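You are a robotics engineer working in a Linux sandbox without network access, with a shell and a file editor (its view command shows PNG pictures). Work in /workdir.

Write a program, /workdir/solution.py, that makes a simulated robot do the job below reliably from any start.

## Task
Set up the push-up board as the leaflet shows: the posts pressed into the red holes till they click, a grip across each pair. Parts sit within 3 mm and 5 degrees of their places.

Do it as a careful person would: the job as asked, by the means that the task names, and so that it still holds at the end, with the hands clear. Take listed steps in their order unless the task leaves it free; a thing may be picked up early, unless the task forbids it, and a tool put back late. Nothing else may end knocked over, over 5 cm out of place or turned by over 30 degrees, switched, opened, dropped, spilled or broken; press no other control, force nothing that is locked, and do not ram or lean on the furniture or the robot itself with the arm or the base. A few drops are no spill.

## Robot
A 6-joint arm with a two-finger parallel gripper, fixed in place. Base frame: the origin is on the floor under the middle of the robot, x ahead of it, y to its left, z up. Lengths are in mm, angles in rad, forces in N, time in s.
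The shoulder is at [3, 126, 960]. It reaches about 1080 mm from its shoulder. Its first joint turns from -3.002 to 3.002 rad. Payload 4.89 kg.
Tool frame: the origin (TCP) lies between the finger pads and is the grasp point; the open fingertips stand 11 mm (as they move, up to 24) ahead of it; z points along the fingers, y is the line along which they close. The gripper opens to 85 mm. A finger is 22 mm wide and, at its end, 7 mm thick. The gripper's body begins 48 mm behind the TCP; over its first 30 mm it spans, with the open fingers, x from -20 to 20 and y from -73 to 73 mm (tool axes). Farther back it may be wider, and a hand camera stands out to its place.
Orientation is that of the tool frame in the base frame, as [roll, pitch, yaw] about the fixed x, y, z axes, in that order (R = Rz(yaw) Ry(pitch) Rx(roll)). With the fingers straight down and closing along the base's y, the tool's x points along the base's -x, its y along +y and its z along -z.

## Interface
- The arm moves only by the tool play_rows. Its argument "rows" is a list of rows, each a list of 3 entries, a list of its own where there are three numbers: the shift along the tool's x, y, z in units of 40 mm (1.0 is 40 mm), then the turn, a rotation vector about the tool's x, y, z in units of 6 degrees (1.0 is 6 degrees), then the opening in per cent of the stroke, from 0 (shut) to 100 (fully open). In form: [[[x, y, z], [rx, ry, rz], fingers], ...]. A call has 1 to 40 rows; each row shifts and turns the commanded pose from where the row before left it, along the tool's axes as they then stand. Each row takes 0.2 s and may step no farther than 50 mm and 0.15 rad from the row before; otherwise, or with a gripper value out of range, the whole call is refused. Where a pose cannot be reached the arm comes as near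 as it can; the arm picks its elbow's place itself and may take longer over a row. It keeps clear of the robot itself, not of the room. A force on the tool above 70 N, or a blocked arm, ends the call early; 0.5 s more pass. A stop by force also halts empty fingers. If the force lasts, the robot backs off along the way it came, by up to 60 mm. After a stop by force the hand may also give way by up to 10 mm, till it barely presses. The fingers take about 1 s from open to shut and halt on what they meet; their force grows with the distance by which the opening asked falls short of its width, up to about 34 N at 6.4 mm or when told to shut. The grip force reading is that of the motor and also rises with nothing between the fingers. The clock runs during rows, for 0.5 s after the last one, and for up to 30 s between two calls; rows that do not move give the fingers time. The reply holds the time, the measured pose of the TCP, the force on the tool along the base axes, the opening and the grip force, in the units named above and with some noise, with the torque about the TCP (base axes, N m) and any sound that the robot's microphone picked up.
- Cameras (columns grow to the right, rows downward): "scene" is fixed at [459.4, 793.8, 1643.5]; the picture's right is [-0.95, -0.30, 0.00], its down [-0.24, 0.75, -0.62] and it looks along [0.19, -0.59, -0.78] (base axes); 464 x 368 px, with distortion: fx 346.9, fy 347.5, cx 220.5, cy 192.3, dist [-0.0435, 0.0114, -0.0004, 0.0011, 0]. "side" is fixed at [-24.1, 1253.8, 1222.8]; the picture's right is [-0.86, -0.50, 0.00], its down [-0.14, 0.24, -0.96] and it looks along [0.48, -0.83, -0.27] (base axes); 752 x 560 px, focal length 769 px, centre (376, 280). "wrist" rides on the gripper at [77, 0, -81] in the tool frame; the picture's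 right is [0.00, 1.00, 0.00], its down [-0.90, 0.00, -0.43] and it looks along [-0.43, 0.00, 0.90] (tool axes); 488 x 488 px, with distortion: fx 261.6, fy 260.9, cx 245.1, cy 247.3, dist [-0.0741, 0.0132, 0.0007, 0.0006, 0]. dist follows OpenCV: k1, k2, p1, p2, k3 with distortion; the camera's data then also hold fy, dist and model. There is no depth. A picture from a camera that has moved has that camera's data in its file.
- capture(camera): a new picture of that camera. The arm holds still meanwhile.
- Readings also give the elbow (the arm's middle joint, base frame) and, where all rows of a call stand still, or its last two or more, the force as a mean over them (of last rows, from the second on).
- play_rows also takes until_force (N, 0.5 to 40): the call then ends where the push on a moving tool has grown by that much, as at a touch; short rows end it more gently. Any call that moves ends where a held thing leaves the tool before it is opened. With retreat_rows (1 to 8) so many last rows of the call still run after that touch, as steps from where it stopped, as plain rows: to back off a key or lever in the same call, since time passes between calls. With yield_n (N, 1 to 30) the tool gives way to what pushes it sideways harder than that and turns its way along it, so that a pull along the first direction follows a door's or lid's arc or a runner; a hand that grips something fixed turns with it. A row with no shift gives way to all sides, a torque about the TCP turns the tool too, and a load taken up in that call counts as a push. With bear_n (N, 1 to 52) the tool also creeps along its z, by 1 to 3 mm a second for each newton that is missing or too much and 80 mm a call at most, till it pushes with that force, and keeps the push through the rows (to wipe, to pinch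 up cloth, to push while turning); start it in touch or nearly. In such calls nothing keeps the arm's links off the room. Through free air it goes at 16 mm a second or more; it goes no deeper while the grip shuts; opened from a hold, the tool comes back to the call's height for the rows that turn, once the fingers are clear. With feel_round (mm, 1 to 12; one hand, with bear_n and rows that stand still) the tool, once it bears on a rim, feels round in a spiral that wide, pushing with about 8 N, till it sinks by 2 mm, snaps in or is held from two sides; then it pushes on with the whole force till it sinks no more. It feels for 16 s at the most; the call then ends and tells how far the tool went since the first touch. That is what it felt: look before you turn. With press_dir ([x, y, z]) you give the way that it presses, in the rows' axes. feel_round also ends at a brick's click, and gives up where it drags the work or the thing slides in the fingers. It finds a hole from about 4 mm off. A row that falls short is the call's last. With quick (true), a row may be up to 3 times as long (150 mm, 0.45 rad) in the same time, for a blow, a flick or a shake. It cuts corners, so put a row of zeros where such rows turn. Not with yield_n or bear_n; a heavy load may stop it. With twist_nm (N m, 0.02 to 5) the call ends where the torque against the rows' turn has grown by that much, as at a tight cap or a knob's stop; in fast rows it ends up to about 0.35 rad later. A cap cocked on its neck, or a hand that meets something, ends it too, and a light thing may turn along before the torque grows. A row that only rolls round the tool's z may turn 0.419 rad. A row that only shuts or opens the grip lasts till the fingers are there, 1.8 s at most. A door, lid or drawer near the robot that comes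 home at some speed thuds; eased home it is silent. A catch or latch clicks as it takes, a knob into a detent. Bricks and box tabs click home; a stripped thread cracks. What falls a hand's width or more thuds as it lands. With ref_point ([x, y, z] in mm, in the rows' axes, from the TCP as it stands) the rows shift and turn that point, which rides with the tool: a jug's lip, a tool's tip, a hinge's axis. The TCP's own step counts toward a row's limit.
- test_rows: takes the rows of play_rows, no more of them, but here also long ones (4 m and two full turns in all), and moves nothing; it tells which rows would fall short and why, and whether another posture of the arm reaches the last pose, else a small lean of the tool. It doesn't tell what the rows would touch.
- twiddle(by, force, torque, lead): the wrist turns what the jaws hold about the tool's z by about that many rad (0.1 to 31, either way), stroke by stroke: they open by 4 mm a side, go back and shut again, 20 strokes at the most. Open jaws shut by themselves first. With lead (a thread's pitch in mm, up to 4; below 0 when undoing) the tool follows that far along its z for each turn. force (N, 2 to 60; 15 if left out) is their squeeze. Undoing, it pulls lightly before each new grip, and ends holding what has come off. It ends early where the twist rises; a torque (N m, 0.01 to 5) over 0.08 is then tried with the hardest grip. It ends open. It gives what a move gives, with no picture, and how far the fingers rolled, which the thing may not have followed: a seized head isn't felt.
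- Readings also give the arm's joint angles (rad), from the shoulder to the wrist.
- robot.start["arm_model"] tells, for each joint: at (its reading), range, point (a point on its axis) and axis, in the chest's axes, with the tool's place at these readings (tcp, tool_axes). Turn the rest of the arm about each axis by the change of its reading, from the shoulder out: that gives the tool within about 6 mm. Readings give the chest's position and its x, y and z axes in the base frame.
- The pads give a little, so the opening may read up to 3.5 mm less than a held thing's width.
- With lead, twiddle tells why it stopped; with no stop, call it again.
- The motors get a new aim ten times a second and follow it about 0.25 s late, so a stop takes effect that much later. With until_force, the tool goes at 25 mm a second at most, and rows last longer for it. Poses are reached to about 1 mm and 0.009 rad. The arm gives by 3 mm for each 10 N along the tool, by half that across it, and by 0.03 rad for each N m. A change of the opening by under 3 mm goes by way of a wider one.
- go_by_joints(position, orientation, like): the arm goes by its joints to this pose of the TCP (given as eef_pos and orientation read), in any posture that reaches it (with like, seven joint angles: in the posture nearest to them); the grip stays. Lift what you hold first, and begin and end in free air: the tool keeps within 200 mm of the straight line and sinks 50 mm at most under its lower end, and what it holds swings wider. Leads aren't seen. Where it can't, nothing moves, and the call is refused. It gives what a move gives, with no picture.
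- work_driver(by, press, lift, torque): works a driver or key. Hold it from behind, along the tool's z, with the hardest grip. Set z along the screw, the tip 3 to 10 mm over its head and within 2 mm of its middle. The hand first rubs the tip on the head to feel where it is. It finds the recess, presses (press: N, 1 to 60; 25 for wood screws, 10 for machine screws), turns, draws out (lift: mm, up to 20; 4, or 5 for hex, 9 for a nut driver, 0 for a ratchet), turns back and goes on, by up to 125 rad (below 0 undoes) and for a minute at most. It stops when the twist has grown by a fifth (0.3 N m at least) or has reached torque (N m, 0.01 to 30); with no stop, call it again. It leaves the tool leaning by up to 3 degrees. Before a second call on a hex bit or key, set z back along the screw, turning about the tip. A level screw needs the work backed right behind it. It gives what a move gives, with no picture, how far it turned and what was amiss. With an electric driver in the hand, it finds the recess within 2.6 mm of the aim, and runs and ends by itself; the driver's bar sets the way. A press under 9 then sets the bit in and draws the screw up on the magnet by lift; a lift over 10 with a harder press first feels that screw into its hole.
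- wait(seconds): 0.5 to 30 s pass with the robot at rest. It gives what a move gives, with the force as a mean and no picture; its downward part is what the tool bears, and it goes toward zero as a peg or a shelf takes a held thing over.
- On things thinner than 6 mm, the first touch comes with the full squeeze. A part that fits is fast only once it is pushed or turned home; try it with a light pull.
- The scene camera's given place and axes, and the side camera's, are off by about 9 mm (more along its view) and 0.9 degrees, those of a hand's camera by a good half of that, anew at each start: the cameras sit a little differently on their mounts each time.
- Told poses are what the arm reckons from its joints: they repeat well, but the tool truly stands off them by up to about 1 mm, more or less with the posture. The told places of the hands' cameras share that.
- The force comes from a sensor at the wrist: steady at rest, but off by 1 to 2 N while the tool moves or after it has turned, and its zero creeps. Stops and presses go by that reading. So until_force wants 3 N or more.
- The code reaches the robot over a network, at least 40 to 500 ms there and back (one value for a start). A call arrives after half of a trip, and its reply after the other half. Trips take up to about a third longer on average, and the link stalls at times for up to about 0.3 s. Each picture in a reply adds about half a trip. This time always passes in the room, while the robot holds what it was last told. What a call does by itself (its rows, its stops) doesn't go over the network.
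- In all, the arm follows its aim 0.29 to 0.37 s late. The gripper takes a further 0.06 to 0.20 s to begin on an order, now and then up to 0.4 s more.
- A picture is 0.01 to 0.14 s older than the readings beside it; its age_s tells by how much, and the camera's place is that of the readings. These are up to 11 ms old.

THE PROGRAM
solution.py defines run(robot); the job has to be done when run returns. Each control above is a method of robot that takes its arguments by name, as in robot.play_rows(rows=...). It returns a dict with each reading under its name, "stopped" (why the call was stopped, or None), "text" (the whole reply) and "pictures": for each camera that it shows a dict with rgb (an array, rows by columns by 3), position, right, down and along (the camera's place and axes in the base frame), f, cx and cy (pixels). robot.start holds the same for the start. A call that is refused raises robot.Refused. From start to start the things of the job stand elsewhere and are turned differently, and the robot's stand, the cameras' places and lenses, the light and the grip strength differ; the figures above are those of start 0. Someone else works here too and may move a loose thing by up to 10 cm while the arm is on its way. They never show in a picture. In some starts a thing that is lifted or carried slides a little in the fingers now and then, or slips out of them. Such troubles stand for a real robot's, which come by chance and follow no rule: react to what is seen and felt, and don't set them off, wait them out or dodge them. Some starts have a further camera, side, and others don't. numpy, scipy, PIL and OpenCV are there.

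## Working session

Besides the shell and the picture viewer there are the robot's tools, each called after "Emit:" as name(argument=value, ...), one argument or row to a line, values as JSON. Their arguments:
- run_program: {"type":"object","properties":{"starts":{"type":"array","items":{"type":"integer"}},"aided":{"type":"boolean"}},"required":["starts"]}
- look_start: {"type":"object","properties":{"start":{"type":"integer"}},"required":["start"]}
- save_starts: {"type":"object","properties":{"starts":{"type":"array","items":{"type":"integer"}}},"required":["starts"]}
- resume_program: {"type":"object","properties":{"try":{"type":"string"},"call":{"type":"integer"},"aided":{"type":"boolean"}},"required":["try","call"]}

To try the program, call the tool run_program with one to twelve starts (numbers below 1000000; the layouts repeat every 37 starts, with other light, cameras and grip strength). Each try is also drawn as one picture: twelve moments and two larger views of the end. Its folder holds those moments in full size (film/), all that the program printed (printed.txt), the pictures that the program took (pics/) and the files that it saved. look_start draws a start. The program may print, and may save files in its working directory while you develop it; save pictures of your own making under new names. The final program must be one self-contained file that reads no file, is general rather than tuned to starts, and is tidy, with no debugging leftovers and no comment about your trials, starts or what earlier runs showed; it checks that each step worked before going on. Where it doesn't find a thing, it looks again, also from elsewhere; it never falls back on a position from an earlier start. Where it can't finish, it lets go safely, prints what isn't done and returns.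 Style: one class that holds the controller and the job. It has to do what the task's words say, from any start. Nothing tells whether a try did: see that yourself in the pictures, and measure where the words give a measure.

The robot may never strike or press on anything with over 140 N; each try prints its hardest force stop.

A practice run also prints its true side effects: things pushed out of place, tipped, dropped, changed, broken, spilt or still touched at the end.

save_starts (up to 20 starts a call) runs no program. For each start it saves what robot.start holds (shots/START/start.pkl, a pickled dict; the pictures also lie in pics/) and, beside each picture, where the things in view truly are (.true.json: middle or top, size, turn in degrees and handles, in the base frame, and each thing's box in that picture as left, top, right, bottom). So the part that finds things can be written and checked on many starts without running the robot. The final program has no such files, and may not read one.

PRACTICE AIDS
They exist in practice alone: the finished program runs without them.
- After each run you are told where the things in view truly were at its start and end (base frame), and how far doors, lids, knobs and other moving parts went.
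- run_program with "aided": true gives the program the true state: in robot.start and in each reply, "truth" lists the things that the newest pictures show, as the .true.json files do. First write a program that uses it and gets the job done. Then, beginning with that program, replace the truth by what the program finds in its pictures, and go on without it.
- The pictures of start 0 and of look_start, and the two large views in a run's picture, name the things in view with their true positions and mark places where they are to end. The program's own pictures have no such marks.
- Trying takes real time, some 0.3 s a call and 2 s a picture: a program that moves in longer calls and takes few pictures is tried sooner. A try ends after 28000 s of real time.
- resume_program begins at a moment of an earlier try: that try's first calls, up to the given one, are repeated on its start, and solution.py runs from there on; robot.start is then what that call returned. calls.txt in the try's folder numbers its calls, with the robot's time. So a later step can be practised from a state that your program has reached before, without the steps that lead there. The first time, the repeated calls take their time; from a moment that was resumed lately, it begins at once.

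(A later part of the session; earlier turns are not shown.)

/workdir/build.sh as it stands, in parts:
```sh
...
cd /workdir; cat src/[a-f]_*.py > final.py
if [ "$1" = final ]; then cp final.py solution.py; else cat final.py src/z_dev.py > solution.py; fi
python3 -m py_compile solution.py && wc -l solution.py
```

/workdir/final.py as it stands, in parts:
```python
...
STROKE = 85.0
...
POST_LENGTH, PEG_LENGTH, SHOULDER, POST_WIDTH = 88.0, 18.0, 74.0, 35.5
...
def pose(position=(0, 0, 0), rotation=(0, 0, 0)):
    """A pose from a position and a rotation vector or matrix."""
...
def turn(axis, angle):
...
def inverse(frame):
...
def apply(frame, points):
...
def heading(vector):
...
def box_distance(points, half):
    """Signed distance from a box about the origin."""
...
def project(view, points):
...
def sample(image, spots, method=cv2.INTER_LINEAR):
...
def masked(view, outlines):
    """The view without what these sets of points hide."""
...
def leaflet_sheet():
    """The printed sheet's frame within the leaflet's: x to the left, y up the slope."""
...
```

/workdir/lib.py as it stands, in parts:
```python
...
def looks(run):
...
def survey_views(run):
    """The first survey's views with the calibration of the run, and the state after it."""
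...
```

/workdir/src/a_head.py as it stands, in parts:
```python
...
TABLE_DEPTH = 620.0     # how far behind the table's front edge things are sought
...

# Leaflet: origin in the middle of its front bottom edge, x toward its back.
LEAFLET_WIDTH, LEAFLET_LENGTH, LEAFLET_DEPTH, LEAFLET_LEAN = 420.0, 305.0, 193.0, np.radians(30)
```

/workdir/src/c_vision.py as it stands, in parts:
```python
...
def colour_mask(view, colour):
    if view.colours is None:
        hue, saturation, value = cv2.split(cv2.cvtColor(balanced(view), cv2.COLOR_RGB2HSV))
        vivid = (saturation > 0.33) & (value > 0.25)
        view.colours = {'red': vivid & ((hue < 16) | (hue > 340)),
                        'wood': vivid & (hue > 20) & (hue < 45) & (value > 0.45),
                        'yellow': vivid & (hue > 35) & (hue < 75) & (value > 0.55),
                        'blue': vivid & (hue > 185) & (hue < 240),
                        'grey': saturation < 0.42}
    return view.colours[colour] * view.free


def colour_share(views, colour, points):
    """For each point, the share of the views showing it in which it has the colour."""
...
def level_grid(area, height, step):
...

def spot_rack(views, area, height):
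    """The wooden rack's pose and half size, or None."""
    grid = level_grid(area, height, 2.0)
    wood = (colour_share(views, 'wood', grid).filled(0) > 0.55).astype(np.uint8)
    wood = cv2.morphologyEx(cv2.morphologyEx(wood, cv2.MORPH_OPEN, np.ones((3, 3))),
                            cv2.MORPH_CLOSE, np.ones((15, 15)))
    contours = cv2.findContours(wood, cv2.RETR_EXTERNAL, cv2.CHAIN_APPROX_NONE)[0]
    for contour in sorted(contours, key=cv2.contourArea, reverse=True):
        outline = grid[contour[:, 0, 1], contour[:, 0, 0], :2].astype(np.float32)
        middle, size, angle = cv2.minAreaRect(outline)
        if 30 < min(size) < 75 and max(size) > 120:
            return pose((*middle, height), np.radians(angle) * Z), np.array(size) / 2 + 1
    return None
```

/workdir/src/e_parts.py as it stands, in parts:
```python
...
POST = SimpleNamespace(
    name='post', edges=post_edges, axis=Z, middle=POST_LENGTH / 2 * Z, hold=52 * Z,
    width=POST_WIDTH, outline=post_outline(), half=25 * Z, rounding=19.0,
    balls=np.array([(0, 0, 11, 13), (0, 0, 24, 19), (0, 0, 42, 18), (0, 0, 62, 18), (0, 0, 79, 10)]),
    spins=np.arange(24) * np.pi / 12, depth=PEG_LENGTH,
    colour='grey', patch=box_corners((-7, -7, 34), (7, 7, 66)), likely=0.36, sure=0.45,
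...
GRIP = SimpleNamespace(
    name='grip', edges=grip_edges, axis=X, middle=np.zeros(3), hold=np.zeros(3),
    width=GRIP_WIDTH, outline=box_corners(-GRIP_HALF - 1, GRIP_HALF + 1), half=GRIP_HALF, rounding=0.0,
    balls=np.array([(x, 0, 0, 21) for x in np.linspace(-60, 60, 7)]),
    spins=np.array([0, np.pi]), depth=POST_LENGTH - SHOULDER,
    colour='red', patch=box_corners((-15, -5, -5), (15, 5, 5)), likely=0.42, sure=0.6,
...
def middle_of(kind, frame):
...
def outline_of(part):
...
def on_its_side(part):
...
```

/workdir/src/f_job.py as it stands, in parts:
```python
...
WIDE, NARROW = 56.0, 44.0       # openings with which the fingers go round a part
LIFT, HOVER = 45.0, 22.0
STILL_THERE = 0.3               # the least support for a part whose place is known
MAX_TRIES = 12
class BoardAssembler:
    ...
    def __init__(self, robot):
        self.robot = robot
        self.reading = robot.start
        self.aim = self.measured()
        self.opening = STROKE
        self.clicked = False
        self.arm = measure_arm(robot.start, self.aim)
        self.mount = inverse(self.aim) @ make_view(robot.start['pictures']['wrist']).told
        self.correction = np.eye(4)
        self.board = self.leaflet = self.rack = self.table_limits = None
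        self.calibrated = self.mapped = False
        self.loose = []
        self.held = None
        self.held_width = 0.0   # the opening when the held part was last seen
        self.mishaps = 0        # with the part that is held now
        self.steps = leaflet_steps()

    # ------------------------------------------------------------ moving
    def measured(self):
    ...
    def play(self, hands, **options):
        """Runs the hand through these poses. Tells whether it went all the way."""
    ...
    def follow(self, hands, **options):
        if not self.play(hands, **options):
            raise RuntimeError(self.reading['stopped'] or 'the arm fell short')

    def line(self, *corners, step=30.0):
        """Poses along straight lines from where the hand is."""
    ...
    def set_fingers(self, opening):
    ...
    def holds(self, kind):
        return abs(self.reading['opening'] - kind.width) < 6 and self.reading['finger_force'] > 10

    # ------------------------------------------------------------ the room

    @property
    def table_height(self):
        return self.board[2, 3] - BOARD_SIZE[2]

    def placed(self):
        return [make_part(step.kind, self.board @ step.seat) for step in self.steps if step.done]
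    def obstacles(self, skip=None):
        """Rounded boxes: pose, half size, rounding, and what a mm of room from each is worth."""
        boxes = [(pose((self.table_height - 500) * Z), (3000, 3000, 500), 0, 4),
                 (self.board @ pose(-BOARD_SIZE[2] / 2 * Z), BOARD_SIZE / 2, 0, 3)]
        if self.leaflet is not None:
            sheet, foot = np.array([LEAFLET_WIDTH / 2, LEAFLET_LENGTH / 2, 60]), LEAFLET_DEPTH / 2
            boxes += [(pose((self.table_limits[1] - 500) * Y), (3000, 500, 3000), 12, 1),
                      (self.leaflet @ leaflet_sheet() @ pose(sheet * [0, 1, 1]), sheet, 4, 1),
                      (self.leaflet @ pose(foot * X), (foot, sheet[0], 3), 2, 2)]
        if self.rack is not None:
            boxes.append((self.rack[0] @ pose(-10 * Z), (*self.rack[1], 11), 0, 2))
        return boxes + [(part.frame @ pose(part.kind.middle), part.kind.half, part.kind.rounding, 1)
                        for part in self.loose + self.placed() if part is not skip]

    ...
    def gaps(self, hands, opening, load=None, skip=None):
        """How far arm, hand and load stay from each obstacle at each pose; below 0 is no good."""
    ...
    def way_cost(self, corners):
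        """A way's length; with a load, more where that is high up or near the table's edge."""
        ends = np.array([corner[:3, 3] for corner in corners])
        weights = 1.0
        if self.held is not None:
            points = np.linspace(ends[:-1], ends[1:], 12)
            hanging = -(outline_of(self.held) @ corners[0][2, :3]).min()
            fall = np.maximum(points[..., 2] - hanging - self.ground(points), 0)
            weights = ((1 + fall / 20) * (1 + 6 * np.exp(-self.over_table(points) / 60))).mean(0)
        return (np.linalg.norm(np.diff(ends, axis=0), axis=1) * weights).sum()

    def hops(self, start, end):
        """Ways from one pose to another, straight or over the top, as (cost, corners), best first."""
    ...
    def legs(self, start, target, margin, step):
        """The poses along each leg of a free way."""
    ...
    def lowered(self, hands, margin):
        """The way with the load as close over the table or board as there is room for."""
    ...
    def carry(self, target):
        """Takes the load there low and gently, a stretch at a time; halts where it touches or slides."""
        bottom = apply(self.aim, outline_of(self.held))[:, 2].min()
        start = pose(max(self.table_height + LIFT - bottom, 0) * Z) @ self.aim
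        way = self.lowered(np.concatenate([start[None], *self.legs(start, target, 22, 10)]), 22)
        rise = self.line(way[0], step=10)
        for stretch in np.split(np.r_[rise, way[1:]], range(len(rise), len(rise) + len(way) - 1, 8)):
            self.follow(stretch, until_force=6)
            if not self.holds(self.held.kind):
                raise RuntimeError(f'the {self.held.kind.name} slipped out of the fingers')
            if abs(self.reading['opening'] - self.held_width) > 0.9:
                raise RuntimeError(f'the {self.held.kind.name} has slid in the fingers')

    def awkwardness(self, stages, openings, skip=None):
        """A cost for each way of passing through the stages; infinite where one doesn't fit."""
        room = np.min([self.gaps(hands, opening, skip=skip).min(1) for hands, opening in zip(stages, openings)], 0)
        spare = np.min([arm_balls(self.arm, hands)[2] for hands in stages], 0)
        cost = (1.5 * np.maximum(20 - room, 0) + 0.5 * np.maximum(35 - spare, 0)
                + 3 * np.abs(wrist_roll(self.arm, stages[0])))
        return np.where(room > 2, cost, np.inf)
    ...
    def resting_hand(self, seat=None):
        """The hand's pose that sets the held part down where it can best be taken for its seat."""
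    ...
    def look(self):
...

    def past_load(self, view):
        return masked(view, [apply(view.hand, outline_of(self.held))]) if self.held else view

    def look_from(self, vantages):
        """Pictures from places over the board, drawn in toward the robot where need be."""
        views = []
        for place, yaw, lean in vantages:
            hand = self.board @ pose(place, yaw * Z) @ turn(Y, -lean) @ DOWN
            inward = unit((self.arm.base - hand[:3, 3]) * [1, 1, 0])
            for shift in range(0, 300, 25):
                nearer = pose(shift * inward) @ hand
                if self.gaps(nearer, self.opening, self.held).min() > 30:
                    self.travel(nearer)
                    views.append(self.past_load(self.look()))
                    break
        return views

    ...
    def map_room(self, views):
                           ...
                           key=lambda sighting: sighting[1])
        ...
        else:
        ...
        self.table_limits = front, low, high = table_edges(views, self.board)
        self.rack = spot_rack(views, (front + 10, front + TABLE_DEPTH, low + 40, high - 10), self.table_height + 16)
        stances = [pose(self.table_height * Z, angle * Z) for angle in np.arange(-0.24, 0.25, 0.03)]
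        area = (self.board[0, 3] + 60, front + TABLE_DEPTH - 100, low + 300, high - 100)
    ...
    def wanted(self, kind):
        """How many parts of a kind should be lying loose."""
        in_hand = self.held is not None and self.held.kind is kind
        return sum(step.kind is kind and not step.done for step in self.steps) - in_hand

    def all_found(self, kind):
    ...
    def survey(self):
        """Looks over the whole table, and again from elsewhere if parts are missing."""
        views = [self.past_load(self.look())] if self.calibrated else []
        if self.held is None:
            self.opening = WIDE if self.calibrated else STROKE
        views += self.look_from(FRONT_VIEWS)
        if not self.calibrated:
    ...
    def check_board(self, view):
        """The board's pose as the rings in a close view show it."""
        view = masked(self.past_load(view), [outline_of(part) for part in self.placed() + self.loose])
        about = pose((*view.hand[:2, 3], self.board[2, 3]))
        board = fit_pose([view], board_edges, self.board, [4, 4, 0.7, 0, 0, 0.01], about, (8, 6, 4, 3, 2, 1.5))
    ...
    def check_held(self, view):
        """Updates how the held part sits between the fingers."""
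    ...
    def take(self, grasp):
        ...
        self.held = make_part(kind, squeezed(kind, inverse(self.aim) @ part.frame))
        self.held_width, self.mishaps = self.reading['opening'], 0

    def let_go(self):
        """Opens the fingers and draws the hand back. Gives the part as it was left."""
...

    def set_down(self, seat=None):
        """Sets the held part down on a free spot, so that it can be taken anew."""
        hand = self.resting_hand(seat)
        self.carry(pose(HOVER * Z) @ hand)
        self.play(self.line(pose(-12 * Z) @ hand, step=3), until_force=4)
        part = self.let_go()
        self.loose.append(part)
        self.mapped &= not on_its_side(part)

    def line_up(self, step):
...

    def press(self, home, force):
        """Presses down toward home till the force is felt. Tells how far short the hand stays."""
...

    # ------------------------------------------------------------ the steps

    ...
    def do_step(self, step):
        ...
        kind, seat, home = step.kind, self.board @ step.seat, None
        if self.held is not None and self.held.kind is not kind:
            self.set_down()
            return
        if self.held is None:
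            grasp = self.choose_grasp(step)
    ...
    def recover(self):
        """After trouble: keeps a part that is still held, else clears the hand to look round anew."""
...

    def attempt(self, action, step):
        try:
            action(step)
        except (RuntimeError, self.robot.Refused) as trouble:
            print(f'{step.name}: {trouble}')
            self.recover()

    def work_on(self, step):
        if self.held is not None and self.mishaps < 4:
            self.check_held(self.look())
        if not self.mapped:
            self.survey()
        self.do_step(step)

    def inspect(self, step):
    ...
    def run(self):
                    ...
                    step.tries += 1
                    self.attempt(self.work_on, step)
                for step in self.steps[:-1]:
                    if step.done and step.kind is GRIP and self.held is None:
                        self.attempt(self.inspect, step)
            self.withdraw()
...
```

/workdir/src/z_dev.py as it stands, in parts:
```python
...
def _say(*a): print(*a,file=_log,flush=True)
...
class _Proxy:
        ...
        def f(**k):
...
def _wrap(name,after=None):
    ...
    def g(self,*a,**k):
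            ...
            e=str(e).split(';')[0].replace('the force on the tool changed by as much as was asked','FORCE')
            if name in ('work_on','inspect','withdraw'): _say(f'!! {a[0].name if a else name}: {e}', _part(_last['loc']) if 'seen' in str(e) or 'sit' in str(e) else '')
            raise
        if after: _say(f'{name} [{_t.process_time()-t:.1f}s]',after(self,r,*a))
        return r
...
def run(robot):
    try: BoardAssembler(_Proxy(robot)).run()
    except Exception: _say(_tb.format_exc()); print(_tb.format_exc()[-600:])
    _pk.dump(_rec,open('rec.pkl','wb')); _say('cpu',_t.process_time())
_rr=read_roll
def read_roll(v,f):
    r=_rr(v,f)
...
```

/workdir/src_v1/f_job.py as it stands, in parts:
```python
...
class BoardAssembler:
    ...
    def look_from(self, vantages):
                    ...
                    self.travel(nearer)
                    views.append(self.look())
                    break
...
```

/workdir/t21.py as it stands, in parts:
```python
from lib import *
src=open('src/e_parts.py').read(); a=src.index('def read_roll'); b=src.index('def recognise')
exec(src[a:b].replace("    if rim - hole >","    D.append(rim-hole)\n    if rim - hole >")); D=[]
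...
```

```bash
cd /workdir && ex(){ awk -v a="#$2 " -v b="#$3 " 'index($0,a){p=1} p{print} index($0,b){exit}' runs/$1/dev.txt | sed 's/the force on the tool changed.*/FORCE/' | cut -c1-200; }; ex 016_start15 120 148; echo; ex 016_start30 46 74
```

```text
  #120 capture 
check_part [0.1s] grip [ 465.6 -221.2  757. ] ax[0.33 0.94 0.  ] s0.82
  #121 t281.3 n12 {'until_force': 8} [465.7, -221.3, 767.6] F[0.4, 0.3, 0.5] w56.0 g0.1
  #122 capture 
check_part [0.1s] grip [ 465.5 -221.2  757.7] ax[0.33 0.94 0.  ] s0.71
  #123 t283.4 n2  [465.7, -221.4, 767.8] F[0.4, -0.2, 0.4] w33.9 g21.2
take [0.3s] held grip [ 0.1  0.  10.1] ax[ 1.  0. -0.] s1.00
route [0.1s] [ 595. -204.  814.] [ 595. -204.  883.] [581. -92. 883.]
  #124 t284.8 n1 {'until_force': 6} [465.5, -221.3, 777.1] F[0.1, 0.2, -0.9] w33.9 g21.2
  #125 t288.6 n8 {'until_force': 6} [539.7, -211.0, 789.6] F[0.3, 0.4, 0.2] w33.9 g21.8
  #126 t292.5 n8 {'until_force': 6} [595.3, -203.7, 816.7] F[0.7, 1.1, -0.8] w33.9 g21.8
  #127 t296.3 n8 {'until_force': 6} [591.4, -175.1, 859.5] F[0.6, 0.6, 0.2] w33.9 g21.4
  #128 t300.4 n8 {'until_force': 6} [582.4, -101.2, 882.9] F[0.8, 1.3, 0.8] w33.9 g21.8
  #129 t301.5 n1 {'until_force': 6} [580.9, -91.3, 883.4] F[0.3, 0.0, -1.4] w33.9 g21.9
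  #130 capture [('grip', 581, -91, 873, 0)]
check_held [2.3s] grip [0.2 1.2 9.3] ax[ 1.   -0.01 -0.  ] s0.59
check_board [0.0s] d[-0.4 -0.   0.4] [  0.9 107. ]
line_up [2.6s] home [580.8 -93.1 846.9]
  #131 t305.2 n2  [581.4, -93.1, 865.6] F[0.3, 0.4, -1.3] w33.9 g21.9
  #132 t306.6 n7 {'until_force': 8} [580.8, -93.5, 860.8] F[-1.0, 0.0, 0.2] w33.9 g21.4 stopped in row 4: FORCE
  #133 t307.8 n2  [580.6, -93.4, 870.6] F[-0.3, -0.1, -1.2] w33.9 g21.6
!! right grip: the grip stopped 14 mm short of its seat 
  #134 t308.7 n1  [580.7, -93.3, 870.8] F[0.1, -0.1, -1.1] w33.9 g21.7
  #135 t310.1 n3  [580.6, -93.1, 885.5] F[0.1, 0.2, -1.5] w33.9 g21.9
  #136 capture [('grip', 581, -93, 875, 0)]
check_held [2.7s] grip [0.2 1.2 9.2] ax[ 1.   -0.01 -0.  ] s0.59
route [0.0s] [581. -93. 882.]
  #137 t313.9 n1 {'until_force': 6} [580.6, -93.1, 885.4] F[0.4, -0.1, -1.0] w33.9 g22.3
  #138 t314.8 n1 {'until_force': 6} [581.7, -93.4, 883.1] F[-0.2, -0.7, -0.3] w33.9 g21.7
  #139 capture [('grip', 582, -93, 872, 1)]
check_held [2.5s] grip [0.2 1.3 8.8] ax[ 1.   -0.01  0.01] s0.57
check_board [0.0s] d[-0.2  0.1  0.2] [  0.9 111. ]
line_up [2.6s] home [581.  -93.1 846.2]
  #140 t318.8 n2  [580.8, -92.8, 864.1] F[0.4, -0.1, 0.0] w33.9 g21.7
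  #141 t320.2 n6 {'until_force': 8} [579.9, -93.1, 859.8] F[-3.1, -0.3, -1.2] w33.9 g21.8 stopped in row 4: FORCE
  #142 t327.9 n3 {'bear_n': 10, 'feel_round': 4, 'press_dir': [-0.006999942833473391, -0.003592557841841796, 0.9999690466851867]} [578.1, -93.9, 846.9] F[-0.7, -0.3, 0.3] w33.9 g21.4 the tool went sin
  #143 t329.2 n3 {'until_force': 12} [578.4, -93.7, 846.8] F[0.1, 0.0, 0.5] w33.9 g21.3 stopped in row 3: FORCE
  #144 t330.6 n2  [578.4, -93.7, 846.7] F[-0.1, -0.3, 0.2] w44.1 g0.0
  #145 t332.1 n4  [578.4, -93.8, 889.4] F[-0.1, 0.2, -0.1] w44.4 g0.2
  #146 capture [('grip', 579, 392, 836, 0), ('grip', 578, -94, 836, 0), ('post', 633, -93, 790, 0), ('post', 523, -93, 790, 0)]
check_board [0.0s] d[-1.1 -0.3  0.1] [  0.91 118.  ]
check_seated [0.1s] grip [580.9 -92.4 835.8] ax[ 1. -0. -0.] s0.71 off [-0.1 -0.6 -1.4]
work_on [5.5s] === right grip done True
route [0.0s] 2
  #147 t336.3 n15  [582.3, 394.1, 927.3] F[0.0, 0.0, -0.2] w44.4 g0.1
  #148 capture 

  #46 t111.8 n13 {'until_force': 8} [572.6, -186.9, 767.1] F[0.4, 0.0, 0.6] w55.6 g0.1
  #47 capture 
check_part [0.1s] grip [ 573.  -187.2  756.6] ax[ 0.6  -0.8   0.01] s0.66
  #48 t113.9 n2  [572.6, -186.9, 767.0] F[0.1, 0.2, 0.1] w34.0 g23.8
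take [0.2s] held grip [-0.4  0.  10.4] ax[-1.  0. -0.] s1.00
route [0.2s] [680. 444. 883.]
  #49 t115.6 n2 {'until_force': 6} [572.3, -186.5, 777.2] F[-0.9, 0.1, -1.5] w34.0 g24.1
  #50 t120.3 n8 {'until_force': 6} [585.7, -109.9, 822.0] F[-0.2, -0.8, -0.3] w34.0 g24.2
  #51 t124.7 n8 {'until_force': 6} [598.5, -31.7, 803.7] F[0.3, -0.7, -0.8] w34.0 g23.8
  #52 t128.7 n8 {'until_force': 6} [611.3, 46.3, 802.5] F[-0.3, 0.0, -0.2] w34.0 g23.4
  #53 t132.7 n8 {'until_force': 6} [624.6, 123.3, 802.7] F[-0.3, 0.3, -0.9] w34.0 g24.4
  #54 t136.7 n8 {'until_force': 6} [637.7, 200.8, 805.2] F[-0.3, -0.4, -1.5] w34.0 g24.2
  #55 t140.7 n8 {'until_force': 6} [651.1, 278.5, 804.7] F[-0.6, 0.2, -0.6] w34.0 g23.9
  #56 t144.7 n8 {'until_force': 6} [663.7, 356.3, 808.0] F[-0.4, -0.1, -1.2] w34.0 g24.0
  #57 t150.1 n8 {'until_force': 6} [676.7, 433.9, 881.8] F[-0.2, 0.0, -0.6] w34.0 g24.1
  #58 t151.4 n1 {'until_force': 6} [678.8, 443.2, 882.0] F[-0.1, 0.5, -0.4] w34.0 g23.6
  #59 capture [('grip', 680, 443, 869, 0)]
check_held [2.5s] grip [-0.6  0.6 10.7] ax[-1.    0.    0.02] s0.60
check_board [0.0s] d[ 0.1  0.  -0.2] [  0.85 102.  ]
line_up [3.0s] home [679.6 443.5 847. ]
  #60 t155.4 n2  [679.6, 443.8, 866.4] F[0.1, 0.8, -0.3] w34.0 g23.7
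  #61 t156.8 n7 {'until_force': 8} [679.2, 443.4, 861.8] F[-0.7, 0.1, -0.4] w34.0 g24.1 stopped in row 4: FORCE
  #62 t158.1 n2  [680.4, 444.3, 871.6] F[0.3, 0.0, -1.2] w34.0 g24.1
!! left grip: the grip stopped 15 mm short of its seat 
  #63 t159.1 n1  [680.2, 444.3, 871.3] F[0.1, -0.5, -1.7] w34.0 g23.8
  #64 t160.5 n3  [680.1, 444.1, 886.2] F[0.1, -0.2, -1.3] w34.0 g24.0
  #65 capture [('grip', 681, 444, 873, 1)]
check_held [0.3s] grip [-0.8  0.8 12.9] ax[-1. -0.  0.] s0.66
route [0.0s] [680. 443. 885.]
  #66 t162.3 n1 {'until_force': 6} [680.1, 444.1, 886.0] F[0.1, 0.0, -0.7] w34.0 g23.5
  #67 t163.3 n1 {'until_force': 6} [679.9, 442.8, 885.6] F[-0.6, 0.0, 0.0] w34.0 g23.9
  #68 capture [('grip', 681, 443, 872, 0)]
check_held [0.3s] grip [-0.8  0.8 12.9] ax[-1.   -0.    0.01] s0.68
check_board [0.0s] d[-0.2  0.1 -0.2] [  0.86 107.  ]
line_up [0.4s] home [679.2 443.3 849.2]
  #69 t165.2 n2  [679.8, 442.6, 868.4] F[0.2, 0.1, -0.3] w34.0 g23.9
  #70 t167.6 n7 {'until_force': 8} [679.3, 443.5, 849.4] F[-0.6, 0.0, 1.2] w34.0 g23.8 stopped in row 7: FORCE
  #71 t169.2 n2  [679.4, 443.5, 849.4] F[-0.1, -0.5, 0.5] w44.4 g0.0
  #72 t170.8 n4  [678.9, 443.4, 888.8] F[-0.3, -0.6, -0.4] w44.4 g0.0
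  #73 capture [('grip', 680, 443, 836, 0)]
check_board [0.0s] d[-0.1 -0.3 -0.3] [  0.86 112.  ]
check_seated [0.1s] grip [680.9 444.3 836. ] ax[1.   0.   0.01] s0.76 off [ 0.6  0.3 -0.5]
work_on [0.9s] === left grip done True
choose_grasp [1.1s] post [909.7 527.8 783.4] ax[-0.01 -0.    1.  ] s0.70 cost 42 open 56.0 pointing [ 0.51  0.   -0.86]
route [0.1s] 3
  #74 t175.6 n11  [888.5, 528.4, 864.8] F[-1.4, 1.4, 0.2] w56.4 g0.1
```

```bash
cd /workdir && cp -r src src_v3 && python3 - <<'E'
import re
def sub(f,a,b):
    s=open(f).read(); assert s.count(a)==1,(f,a,s.count(a)); open(f,'w').write(s.replace(a,b))
sub('src/a_head.py',"""# Leaflet: origin""","""# Wooden rack: origin in its middle, x along it.
RACK_HALF = np.array([130.0, 23.0, 9.0])

# Leaflet: origin""")
s=open('src/c_vision.py').read()
i=s.index('def spot_rack')
s=s[:i]+'''def spot_rack(views, area, table_height):
    """The rack's pose, where a bar of its size stands out most as wood; None if none does."""
    grid = level_grid(area, table_height + 2 * RACK_HALF[2], 2.0)
    wood = colour_share(views, 'wood', grid).filled(0).astype(np.float32)
    window = level_grid((-150, 151, -150, 151), 0.0, 2.0)
    best, rack = 0.3, None
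    for angle in np.arange(0, np.pi, np.pi / 60):
        distance = box_distance(apply(turn(Z, -angle), window), RACK_HALF)
        bar, rim = distance < 0, np.abs(distance - 8) <= 8
        contrast = cv2.filter2D(wood, -1, bar / bar.sum() - rim / rim.sum(),
                                borderType=cv2.BORDER_CONSTANT)
        if contrast.max() > best:
            top = grid.reshape(-1, 3)[contrast.argmax()]
            best, rack = contrast.max(), pose(top - RACK_HALF[2] * Z, angle * Z)
    return rack
'''
s=s.replace("(hue > 20) & (hue < 45) & (value > 0.45)","(hue > 20) & (hue < 55) & (value > 0.4)")
open('src/c_vision.py','w').write(s)
E
cat > t26.py <<'E'
from lib import *
for run in sorted(glob.glob('runs/01[056]_*')):
    V,v=survey_views(run[5:]); r=v.r
    front,low,high=r.limits; t=time.time()
    k=spot_rack(V,(front+10,front+TABLE_DEPTH,low+40,high-10),r.board[2,3]-24)
    k4=spot_rack(V[:3],(front+10,front+TABLE_DEPTH,low+40,high-10),r.board[2,3]-24)
    print(run[5:], k is not None and (apply(inverse(r.board),k[:3,3]).round(),round(np.degrees(heading(k[:3,0])))), k4 is not None and apply(inverse(r.board),k4[:3,3]).round(), round(time.time()-t,1))
E
python3 t26.py; ls start0/pics v | head -40
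```

```text
010_start0 (array([-11., 337., -15.]), 0) [-11. 337. -15.] 0.9
010_start1 (array([-11., 338., -15.]), 0) [-11. 336. -15.] 0.8
010_start10 (array([-11., 338., -15.]), 0) [-11. 336. -15.] 0.9
010_start12 (array([-11., 338., -15.]), 0) [-11. 338. -15.] 0.9
010_start13 (array([-11., 337., -15.]), 0) [-11. 337. -15.] 0.9
010_start2 (array([-12., 338., -15.]), 0) [-12. 336. -15.] 0.9
010_start3 (array([-11., 338., -15.]), 0) [-11. 338. -15.] 1.0
010_start4 (array([-11., 338., -15.]), 0) [-11. 336. -15.] 1.0
010_start5 (array([-11., 338., -15.]), 0) [-13. 336. -15.] 1.0
010_start7 (array([-11., 338., -15.]), 0) [-13. 336. -15.] 1.0
010_start8 (array([-11., 338., -15.]), 0) [-13. 336. -15.] 1.0
010_start9 (array([-11., 339., -15.]), 0) [-11. 337. -15.] 1.0
015_start0 (array([-10., 338., -15.]), 0) [-12. 336. -15.] 1.1
015_start1 (array([-10., 338., -15.]), 0) [-12. 338. -15.] 1.2
015_start11 (array([-10., 336., -15.]), 0) [-12. 336. -15.] 1.1
015_start15 (array([-12., 338., -15.]), 0) [-12. 338. -15.] 1.1
015_start17 (array([-10., 336., -15.]), 0) [-12. 336. -15.] 1.2
015_start18 (array([-10., 338., -15.]), 0) [ -8. 336. -15.] 1.2
015_start20 (array([-12., 338., -15.]), 0) [-12. 338. -15.] 1.2
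015_start21 (array([-10., 338., -15.]), 0) [-12. 338. -15.] 1.2
015_start23 (array([-12., 338., -15.]), 0) [-10. 336. -15.] 1.1
015_start26 (array([-10., 338., -15.]), 0) [-12. 336. -15.] 1.0
015_start6 (array([-10., 336., -15.]), 0) [-12. 336. -15.] 1.1
015_start9 (array([-10., 338., -15.]), 0) [-12. 336. -15.] 1.1
016_start1 (array([-10., 338., -15.]), 0) [-12. 338. -15.] 1.1
016_start15 (array([-12., 338., -15.]), 0) [-12. 338. -15.] 1.2
016_start18 (array([-10., 338., -15.]), 0) [ -8. 336. -15.] 1.1
016_start24 (array([-12., 338., -15.]), 0) [-12. 336. -15.] 1.1
016_start25 (array([-10., 338., -15.]), 0) [-10. 336. -15.] 1.1
016_start27 (array([-12., 338., -15.]), 0) [-12. 338. -15.] 1.1
016_start28 (array([-12., 338., -15.]), 0) [-12. 336. -15.] 1.1
016_start29 (array([-14., 338., -15.]), 0) [-12. 336. -15.] 1.1
016_start30 (array([-10., 338., -15.]), 0) [-12. 338. -15.] 1.1
016_start31 (array([-10., 336., -15.]), 0) [-12. 336. -15.] 1.1
016_start6 (array([-10., 336., -15.]), 0) [-12. 336. -15.] 1.1
016_start9 (array([-12., 338., -15.]), 0) [-12. 336. -15.] 1.1
start0/pics:
000_scene.json
000_scene.png
000_side.json
000_side.png
000_wrist.json
000_wrist.png

v:
a.png
a.txt
b.txt
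s1.png
s2.png
w1.png
```

```bash
cd /workdir && python3 - <<'E'
def sub(a,b,f='src/f_job.py'):
    s=open(f).read(); assert s.count(a)==1,(f,a,s.count(a)); open(f,'w').write(s.replace(a,b))
sub("boxes.append((self.rack[0] @ pose(-10 * Z), (*self.rack[1], 11), 0, 2))","boxes.append((self.rack, RACK_HALF, 1, 2))")
sub("""        self.rack = spot_rack(views, (front + 10, front + TABLE_DEPTH, low + 40, high - 10), self.table_height + 16)
""","""        self.rack = spot_rack(views, (front, front + TABLE_DEPTH, low, high), self.table_height)
""")
sub("""        self.mishaps = 0        # with the part that is held now
""","""        self.mishaps = 0        # with the part that is held now
        self.touches = 0        # those of them in which it was halted on its way
""")
sub('''        """Takes the load there low and gently, a stretch at a time; halts where it touches or slides."""
        bottom = apply(self.aim, outline_of(self.held))[:, 2].min()
        start = pose(max(self.table_height + LIFT - bottom, 0) * Z) @ self.aim
        way = self.lowered(np.concatenate([start[None], *self.legs(start, target, 22, 10)]), 22)
        rise = self.line(way[0], step=10)
        for stretch in np.split(np.r_[rise, way[1:]], range(len(rise), len(rise) + len(way) - 1, 8)):
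            self.follow(stretch, until_force=6)
            if not self.holds(self.held.kind):
                raise RuntimeError(f'the {self.held.kind.name} slipped out of the fingers')
            if abs(self.reading['opening'] - self.held_width) > 0.9:
                raise RuntimeError(f'the {self.held.kind.name} has slid in the fingers')
''','''        """Takes the load there low and gently, a stretch at a time; halts where it touches or slides.

        After repeated touches it goes high and wide, for something unseen is then in the way.
        """
        wary = self.touches > 1
        lift, margin = (POST_LENGTH + HOVER, 45) if wary else (LIFT, 22)
        start = pose(max(self.table_height + lift - self.load_bottom(), 0) * Z) @ self.aim
        way = np.concatenate([start[None], *self.legs(start, target, margin, 10)])
        way = way if wary else self.lowered(way, margin)
        for stretch in (self.line(way[0], step=10), *np.split(way[1:], range(8, len(way) - 1, 8))):
            went = self.play(stretch, until_force=6)
            self.check_grasp()
            if not went:
                self.touches += 1
                raise RuntimeError(f'the {self.held.kind.name} was halted on its way')
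            if abs(self.reading['opening'] - self.held_width) > 0.9:
                raise RuntimeError(f'the {self.held.kind.name} has slid in the fingers')
''')
sub('''        return abs(self.reading['opening'] - kind.width) < 6 and self.reading['finger_force'] > 10
''','''        return abs(self.reading['opening'] - kind.width) < 6 and self.reading['finger_force'] > 10

    def check_grasp(self):
        if not self.holds(self.held.kind):
            raise RuntimeError(f'the {self.held.kind.name} slipped out of the fingers')

    def load_bottom(self):
        return apply(self.aim, outline_of(self.held))[:, 2].min()
''')
sub('''    def past_load(self, view):
        return masked(view, [apply(view.hand, outline_of(self.held))]) if self.held else view

''','')
sub("if self.gaps(nearer, self.opening, self.held).min() > 30:","if self.gaps(nearer, self.opening).min() > 30:")
sub("views.append(self.past_load(self.look()))","views.append(self.look())")
sub('''        in_hand = self.held is not None and self.held.kind is kind
        return sum(step.kind is kind and not step.done for step in self.steps) - in_hand
''','''        return sum(step.kind is kind and not step.done for step in self.steps)
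''')
sub('''        views = [self.past_load(self.look())] if self.calibrated else []
        if self.held is None:
            self.opening = WIDE if self.calibrated else STROKE
''','''        views = [self.look()] if self.calibrated else []
        self.opening = WIDE if self.calibrated else STROKE
''')
sub('''        view = masked(self.past_load(view), [outline_of(part) for part in self.placed() + self.loose])
''','''        load = [apply(view.hand, outline_of(self.held))] if self.held else []
        view = masked(view, load + [outline_of(part) for part in self.placed() + self.loose])
''')
sub("self.held_width, self.mishaps = self.reading['opening'], 0","self.held_width, self.mishaps, self.touches = self.reading['opening'], 0, 0")
sub('''    def set_down(self, seat=None):
        """Sets the held part down on a free spot, so that it can be taken anew."""
        hand = self.resting_hand(seat)
        self.carry(pose(HOVER * Z) @ hand)
        self.play(self.line(pose(-12 * Z) @ hand, step=3), until_force=4)
        part = self.let_go()
        self.loose.append(part)
        self.mapped &= not on_its_side(part)
''','''    def put_down(self, depth):
        """Lowers the held part till it touches, by this much at most, and leaves it there."""
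        self.play(self.line(pose(-depth * Z) @ self.aim, step=3), until_force=4)
        part = self.let_go()
        self.loose.append(part)
        self.mapped &= not on_its_side(part)

    def set_down(self, seat=None):
        """Sets the held part down on a free spot, or after many mishaps, right where it is."""
        if self.mishaps < 6:
            self.carry(pose(HOVER * Z) @ self.resting_hand(seat))
            self.put_down(HOVER + 12)
        else:
            self.mapped = False
            self.put_down(self.load_bottom() - self.table_height + 12)
''')
s=open('src/f_job.py').read()
i=s.index('    def press(self'); j=s.index('    # ------------------------------------------------------------ the steps')
s=s[:i]+'''    def press(self, home, level, force):
        """Presses toward home till the force is felt. Tells how far over its level the part stays."""
        def short():
            return middle_of(self.held.kind, self.measured() @ self.held.frame)[2] - level

        self.play(self.line(pose(-0.7 * force * Z) @ home, step=4), until_force=force)
        self.check_grasp()
        if short() > SEATED and not self.clicked:   # it may be in, and have slid in the fingers
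            self.check_held(self.look())
        return short()

    def is_fast(self):
        """Tries the held post with a light pull."""
        start = self.measured()
        self.follow(self.line(start, start))
        before = self.reading['ft_force'][2]
        self.follow(self.line(pose(3 * Z) @ start, pose(3 * Z) @ start))
        pull = min(before, 0) - self.reading['ft_force'][2]
        self.follow(self.line(start))
        return pull > 3

    def press_home(self, kind, home):
        """Presses the held part into its seat; a post has to click, or else prove fast."""
        self.clicked = False
        level = middle_of(kind, home @ self.held.frame)[2]
        short = self.press(home, level, kind.force)
        if short > 0.5 * kind.depth and self.mishaps and not self.clicked:
            self.play([self.aim] * 3, bear_n=10, feel_round=4, press_dir=(-self.aim[2, :3]).tolist())
            home = pose((self.aim - home)[:3, 3] * [1, 1, 0]) @ home
            short = self.press(home, level, kind.force)
        if kind is POST and short < 0.5 * kind.depth and not self.clicked:
            short = self.press(home, level, 2 * kind.force)
        if not (short < SEATED if kind is GRIP else self.clicked or self.is_fast()):
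            self.play(self.line(pose((kind.depth + 10 - short) * Z) @ self.aim, step=3), until_force=6)
            raise RuntimeError(f'the {kind.name} did not go home')

'''+s[j:]
open('src/f_job.py','w').write(s)
sub("STILL_THERE = 0.3 ","SEATED = 4.0                    # a part may seem this far over its seat and still be in\nSTILL_THERE = 0.3 ")
sub("spins=np.arange(24) * np.pi / 12, depth=PEG_LENGTH,","spins=np.arange(24) * np.pi / 12, depth=PEG_LENGTH, force=12.0,",'src/e_parts.py')
sub("depth=POST_LENGTH - SHOULDER,","depth=POST_LENGTH - SHOULDER, force=8.0,",'src/e_parts.py')
sub('''        if self.held is not None and self.held.kind is not kind:
            self.set_down()
            return
''','')
sub('''        if self.held is not None and self.mishaps < 4:
            self.check_held(self.look())
        if not self.mapped:
''','''        if self.held is not None and self.mishaps < 4:
            self.check_held(self.look())
        if self.held is not None and not (self.mapped and self.held.kind is step.kind):
            self.set_down()
        if not self.mapped:
''')
sub('''    def attempt(self, action, step):
        try:
            action(step)
        except (RuntimeError, self.robot.Refused) as trouble:
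            print(f'{step.name}: {trouble}')
            self.recover()
''','''    def attempt(self, name, action, *arguments):
        try:
            action(*arguments)
        except self.troubles as trouble:
            print(f'{name}: {trouble}')
            self.recover()
''')
sub("self.attempt(self.work_on, step)","self.attempt(step.name, self.work_on, step)")
sub("self.attempt(self.inspect, step)","self.attempt(step.name, self.inspect, step)")
sub('''        if self.held is not None:
            try:
                self.set_down()
            except (RuntimeError, self.robot.Refused):
                self.play(self.line(pose(-300 * Z) @ self.aim, step=10)[:40], until_force=4)
                self.held = None
                self.set_fingers(WIDE)
        self.look_from''','''        for _ in range(MAX_TRIES):
            if self.held is not None:
                self.attempt('setting down', self.set_down)
        self.look_from''')
sub("        except (RuntimeError, self.robot.Refused) as trouble:\n            print(trouble)","        except self.troubles as trouble:\n            print(trouble)")
sub("        self.reading = robot.start\n","        self.troubles = (RuntimeError, ValueError, cv2.error, robot.Refused)\n        self.reading = robot.start\n")
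sub("raise RuntimeError(self.reading['stopped'] or 'the arm fell short')","raise RuntimeError((self.reading['stopped'] or 'the arm fell short').split(';')[0])")
sub("""            if name in ('work_on','inspect','withdraw'):""","""            if name in ('work_on','inspect','withdraw'):""",'src/z_dev.py')
sub("""        if after: _say(""","""        except Exception:
            if name in ('work_on','inspect','withdraw'): _say('!!',_tb.format_exc())
            raise
        if after: _say(""",'src/z_dev.py')
E
./build.sh && python3 -c "import solution" && python3 - <<'E'
import sys; sys.path.insert(0,'/workdir')
from lib import *
V=looks('016_start18'); best=None
ims=[]
for n,v in list(V.items())[:6]:
    L=v.r.leaflet if v.r.leaflet is not None else list(V.values())[7].r.leaflet
L=list(V.values())[7].r.leaflet
for n,v in V.items():
    g=level_grid((-210,210,0,305),0.0,0.5); s=project(v,apply(L@leaflet_sheet(),g)); f=sample(v.free,s,cv2.INTER_NEAREST)
    area=abs(cv2.contourArea(np.float32([s[0,0],s[-1,0],s[-1,-1],s[0,-1]])))*f.mean()**3
    if f.mean()>0.8 and (best is None or area>best[0]): best=(area,sample(v.rgb,s,cv2.INTER_CUBIC))
cv2.imwrite('v/a.png',np.ascontiguousarray(best[1].transpose(1,0,2)[::-1,::-1,::-1]))
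E
```

```text
1612 solution.pyTraceback (most recent call last):
  File "<stdin>", line 12, in <module>
TypeError: 'NoneType' object is not subscriptable
```

View /workdir/v/a.png

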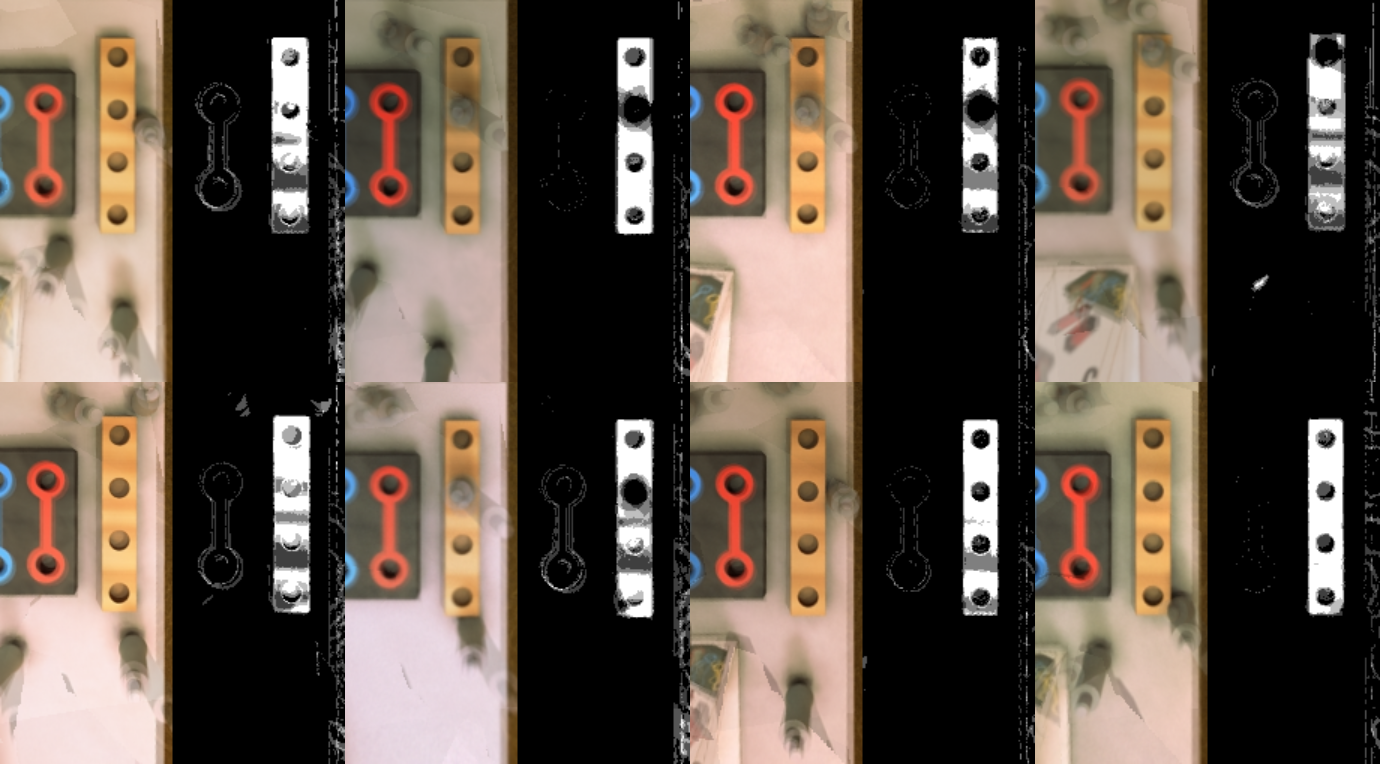

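```bash
cd /workdir && python3 - <<'E'
from lib import *
V=looks('016_start18')
L=list(V.values())[7].r.leaflet
g=level_grid((-210,210,0,305),0.0,0.4); P=apply(L@leaflet_sheet(),g)
out=np.zeros(g.shape[:2]+(3,),np.uint8); q=np.zeros(g.shape[:2])
for n,v in list(V.items())[:6]+list(V.items())[-2:]:
    s=project(v,P); f=sample(v.free,s,cv2.INTER_NEAREST)
    a,b=np.gradient(s,axis=(0,1)); res=np.abs(a[...,0]*b[...,1]-a[...,1]*b[...,0])*f
    m=res>q; out[m]=sample(v.rgb,s,cv2.INTER_CUBIC)[m]; q=np.maximum(q,res)
cv2.imwrite('v/leaf.png',np.ascontiguousarray(out.transpose(1,0,2)[::-1,::-1,::-1]))
E
```

```text
(no output)
```

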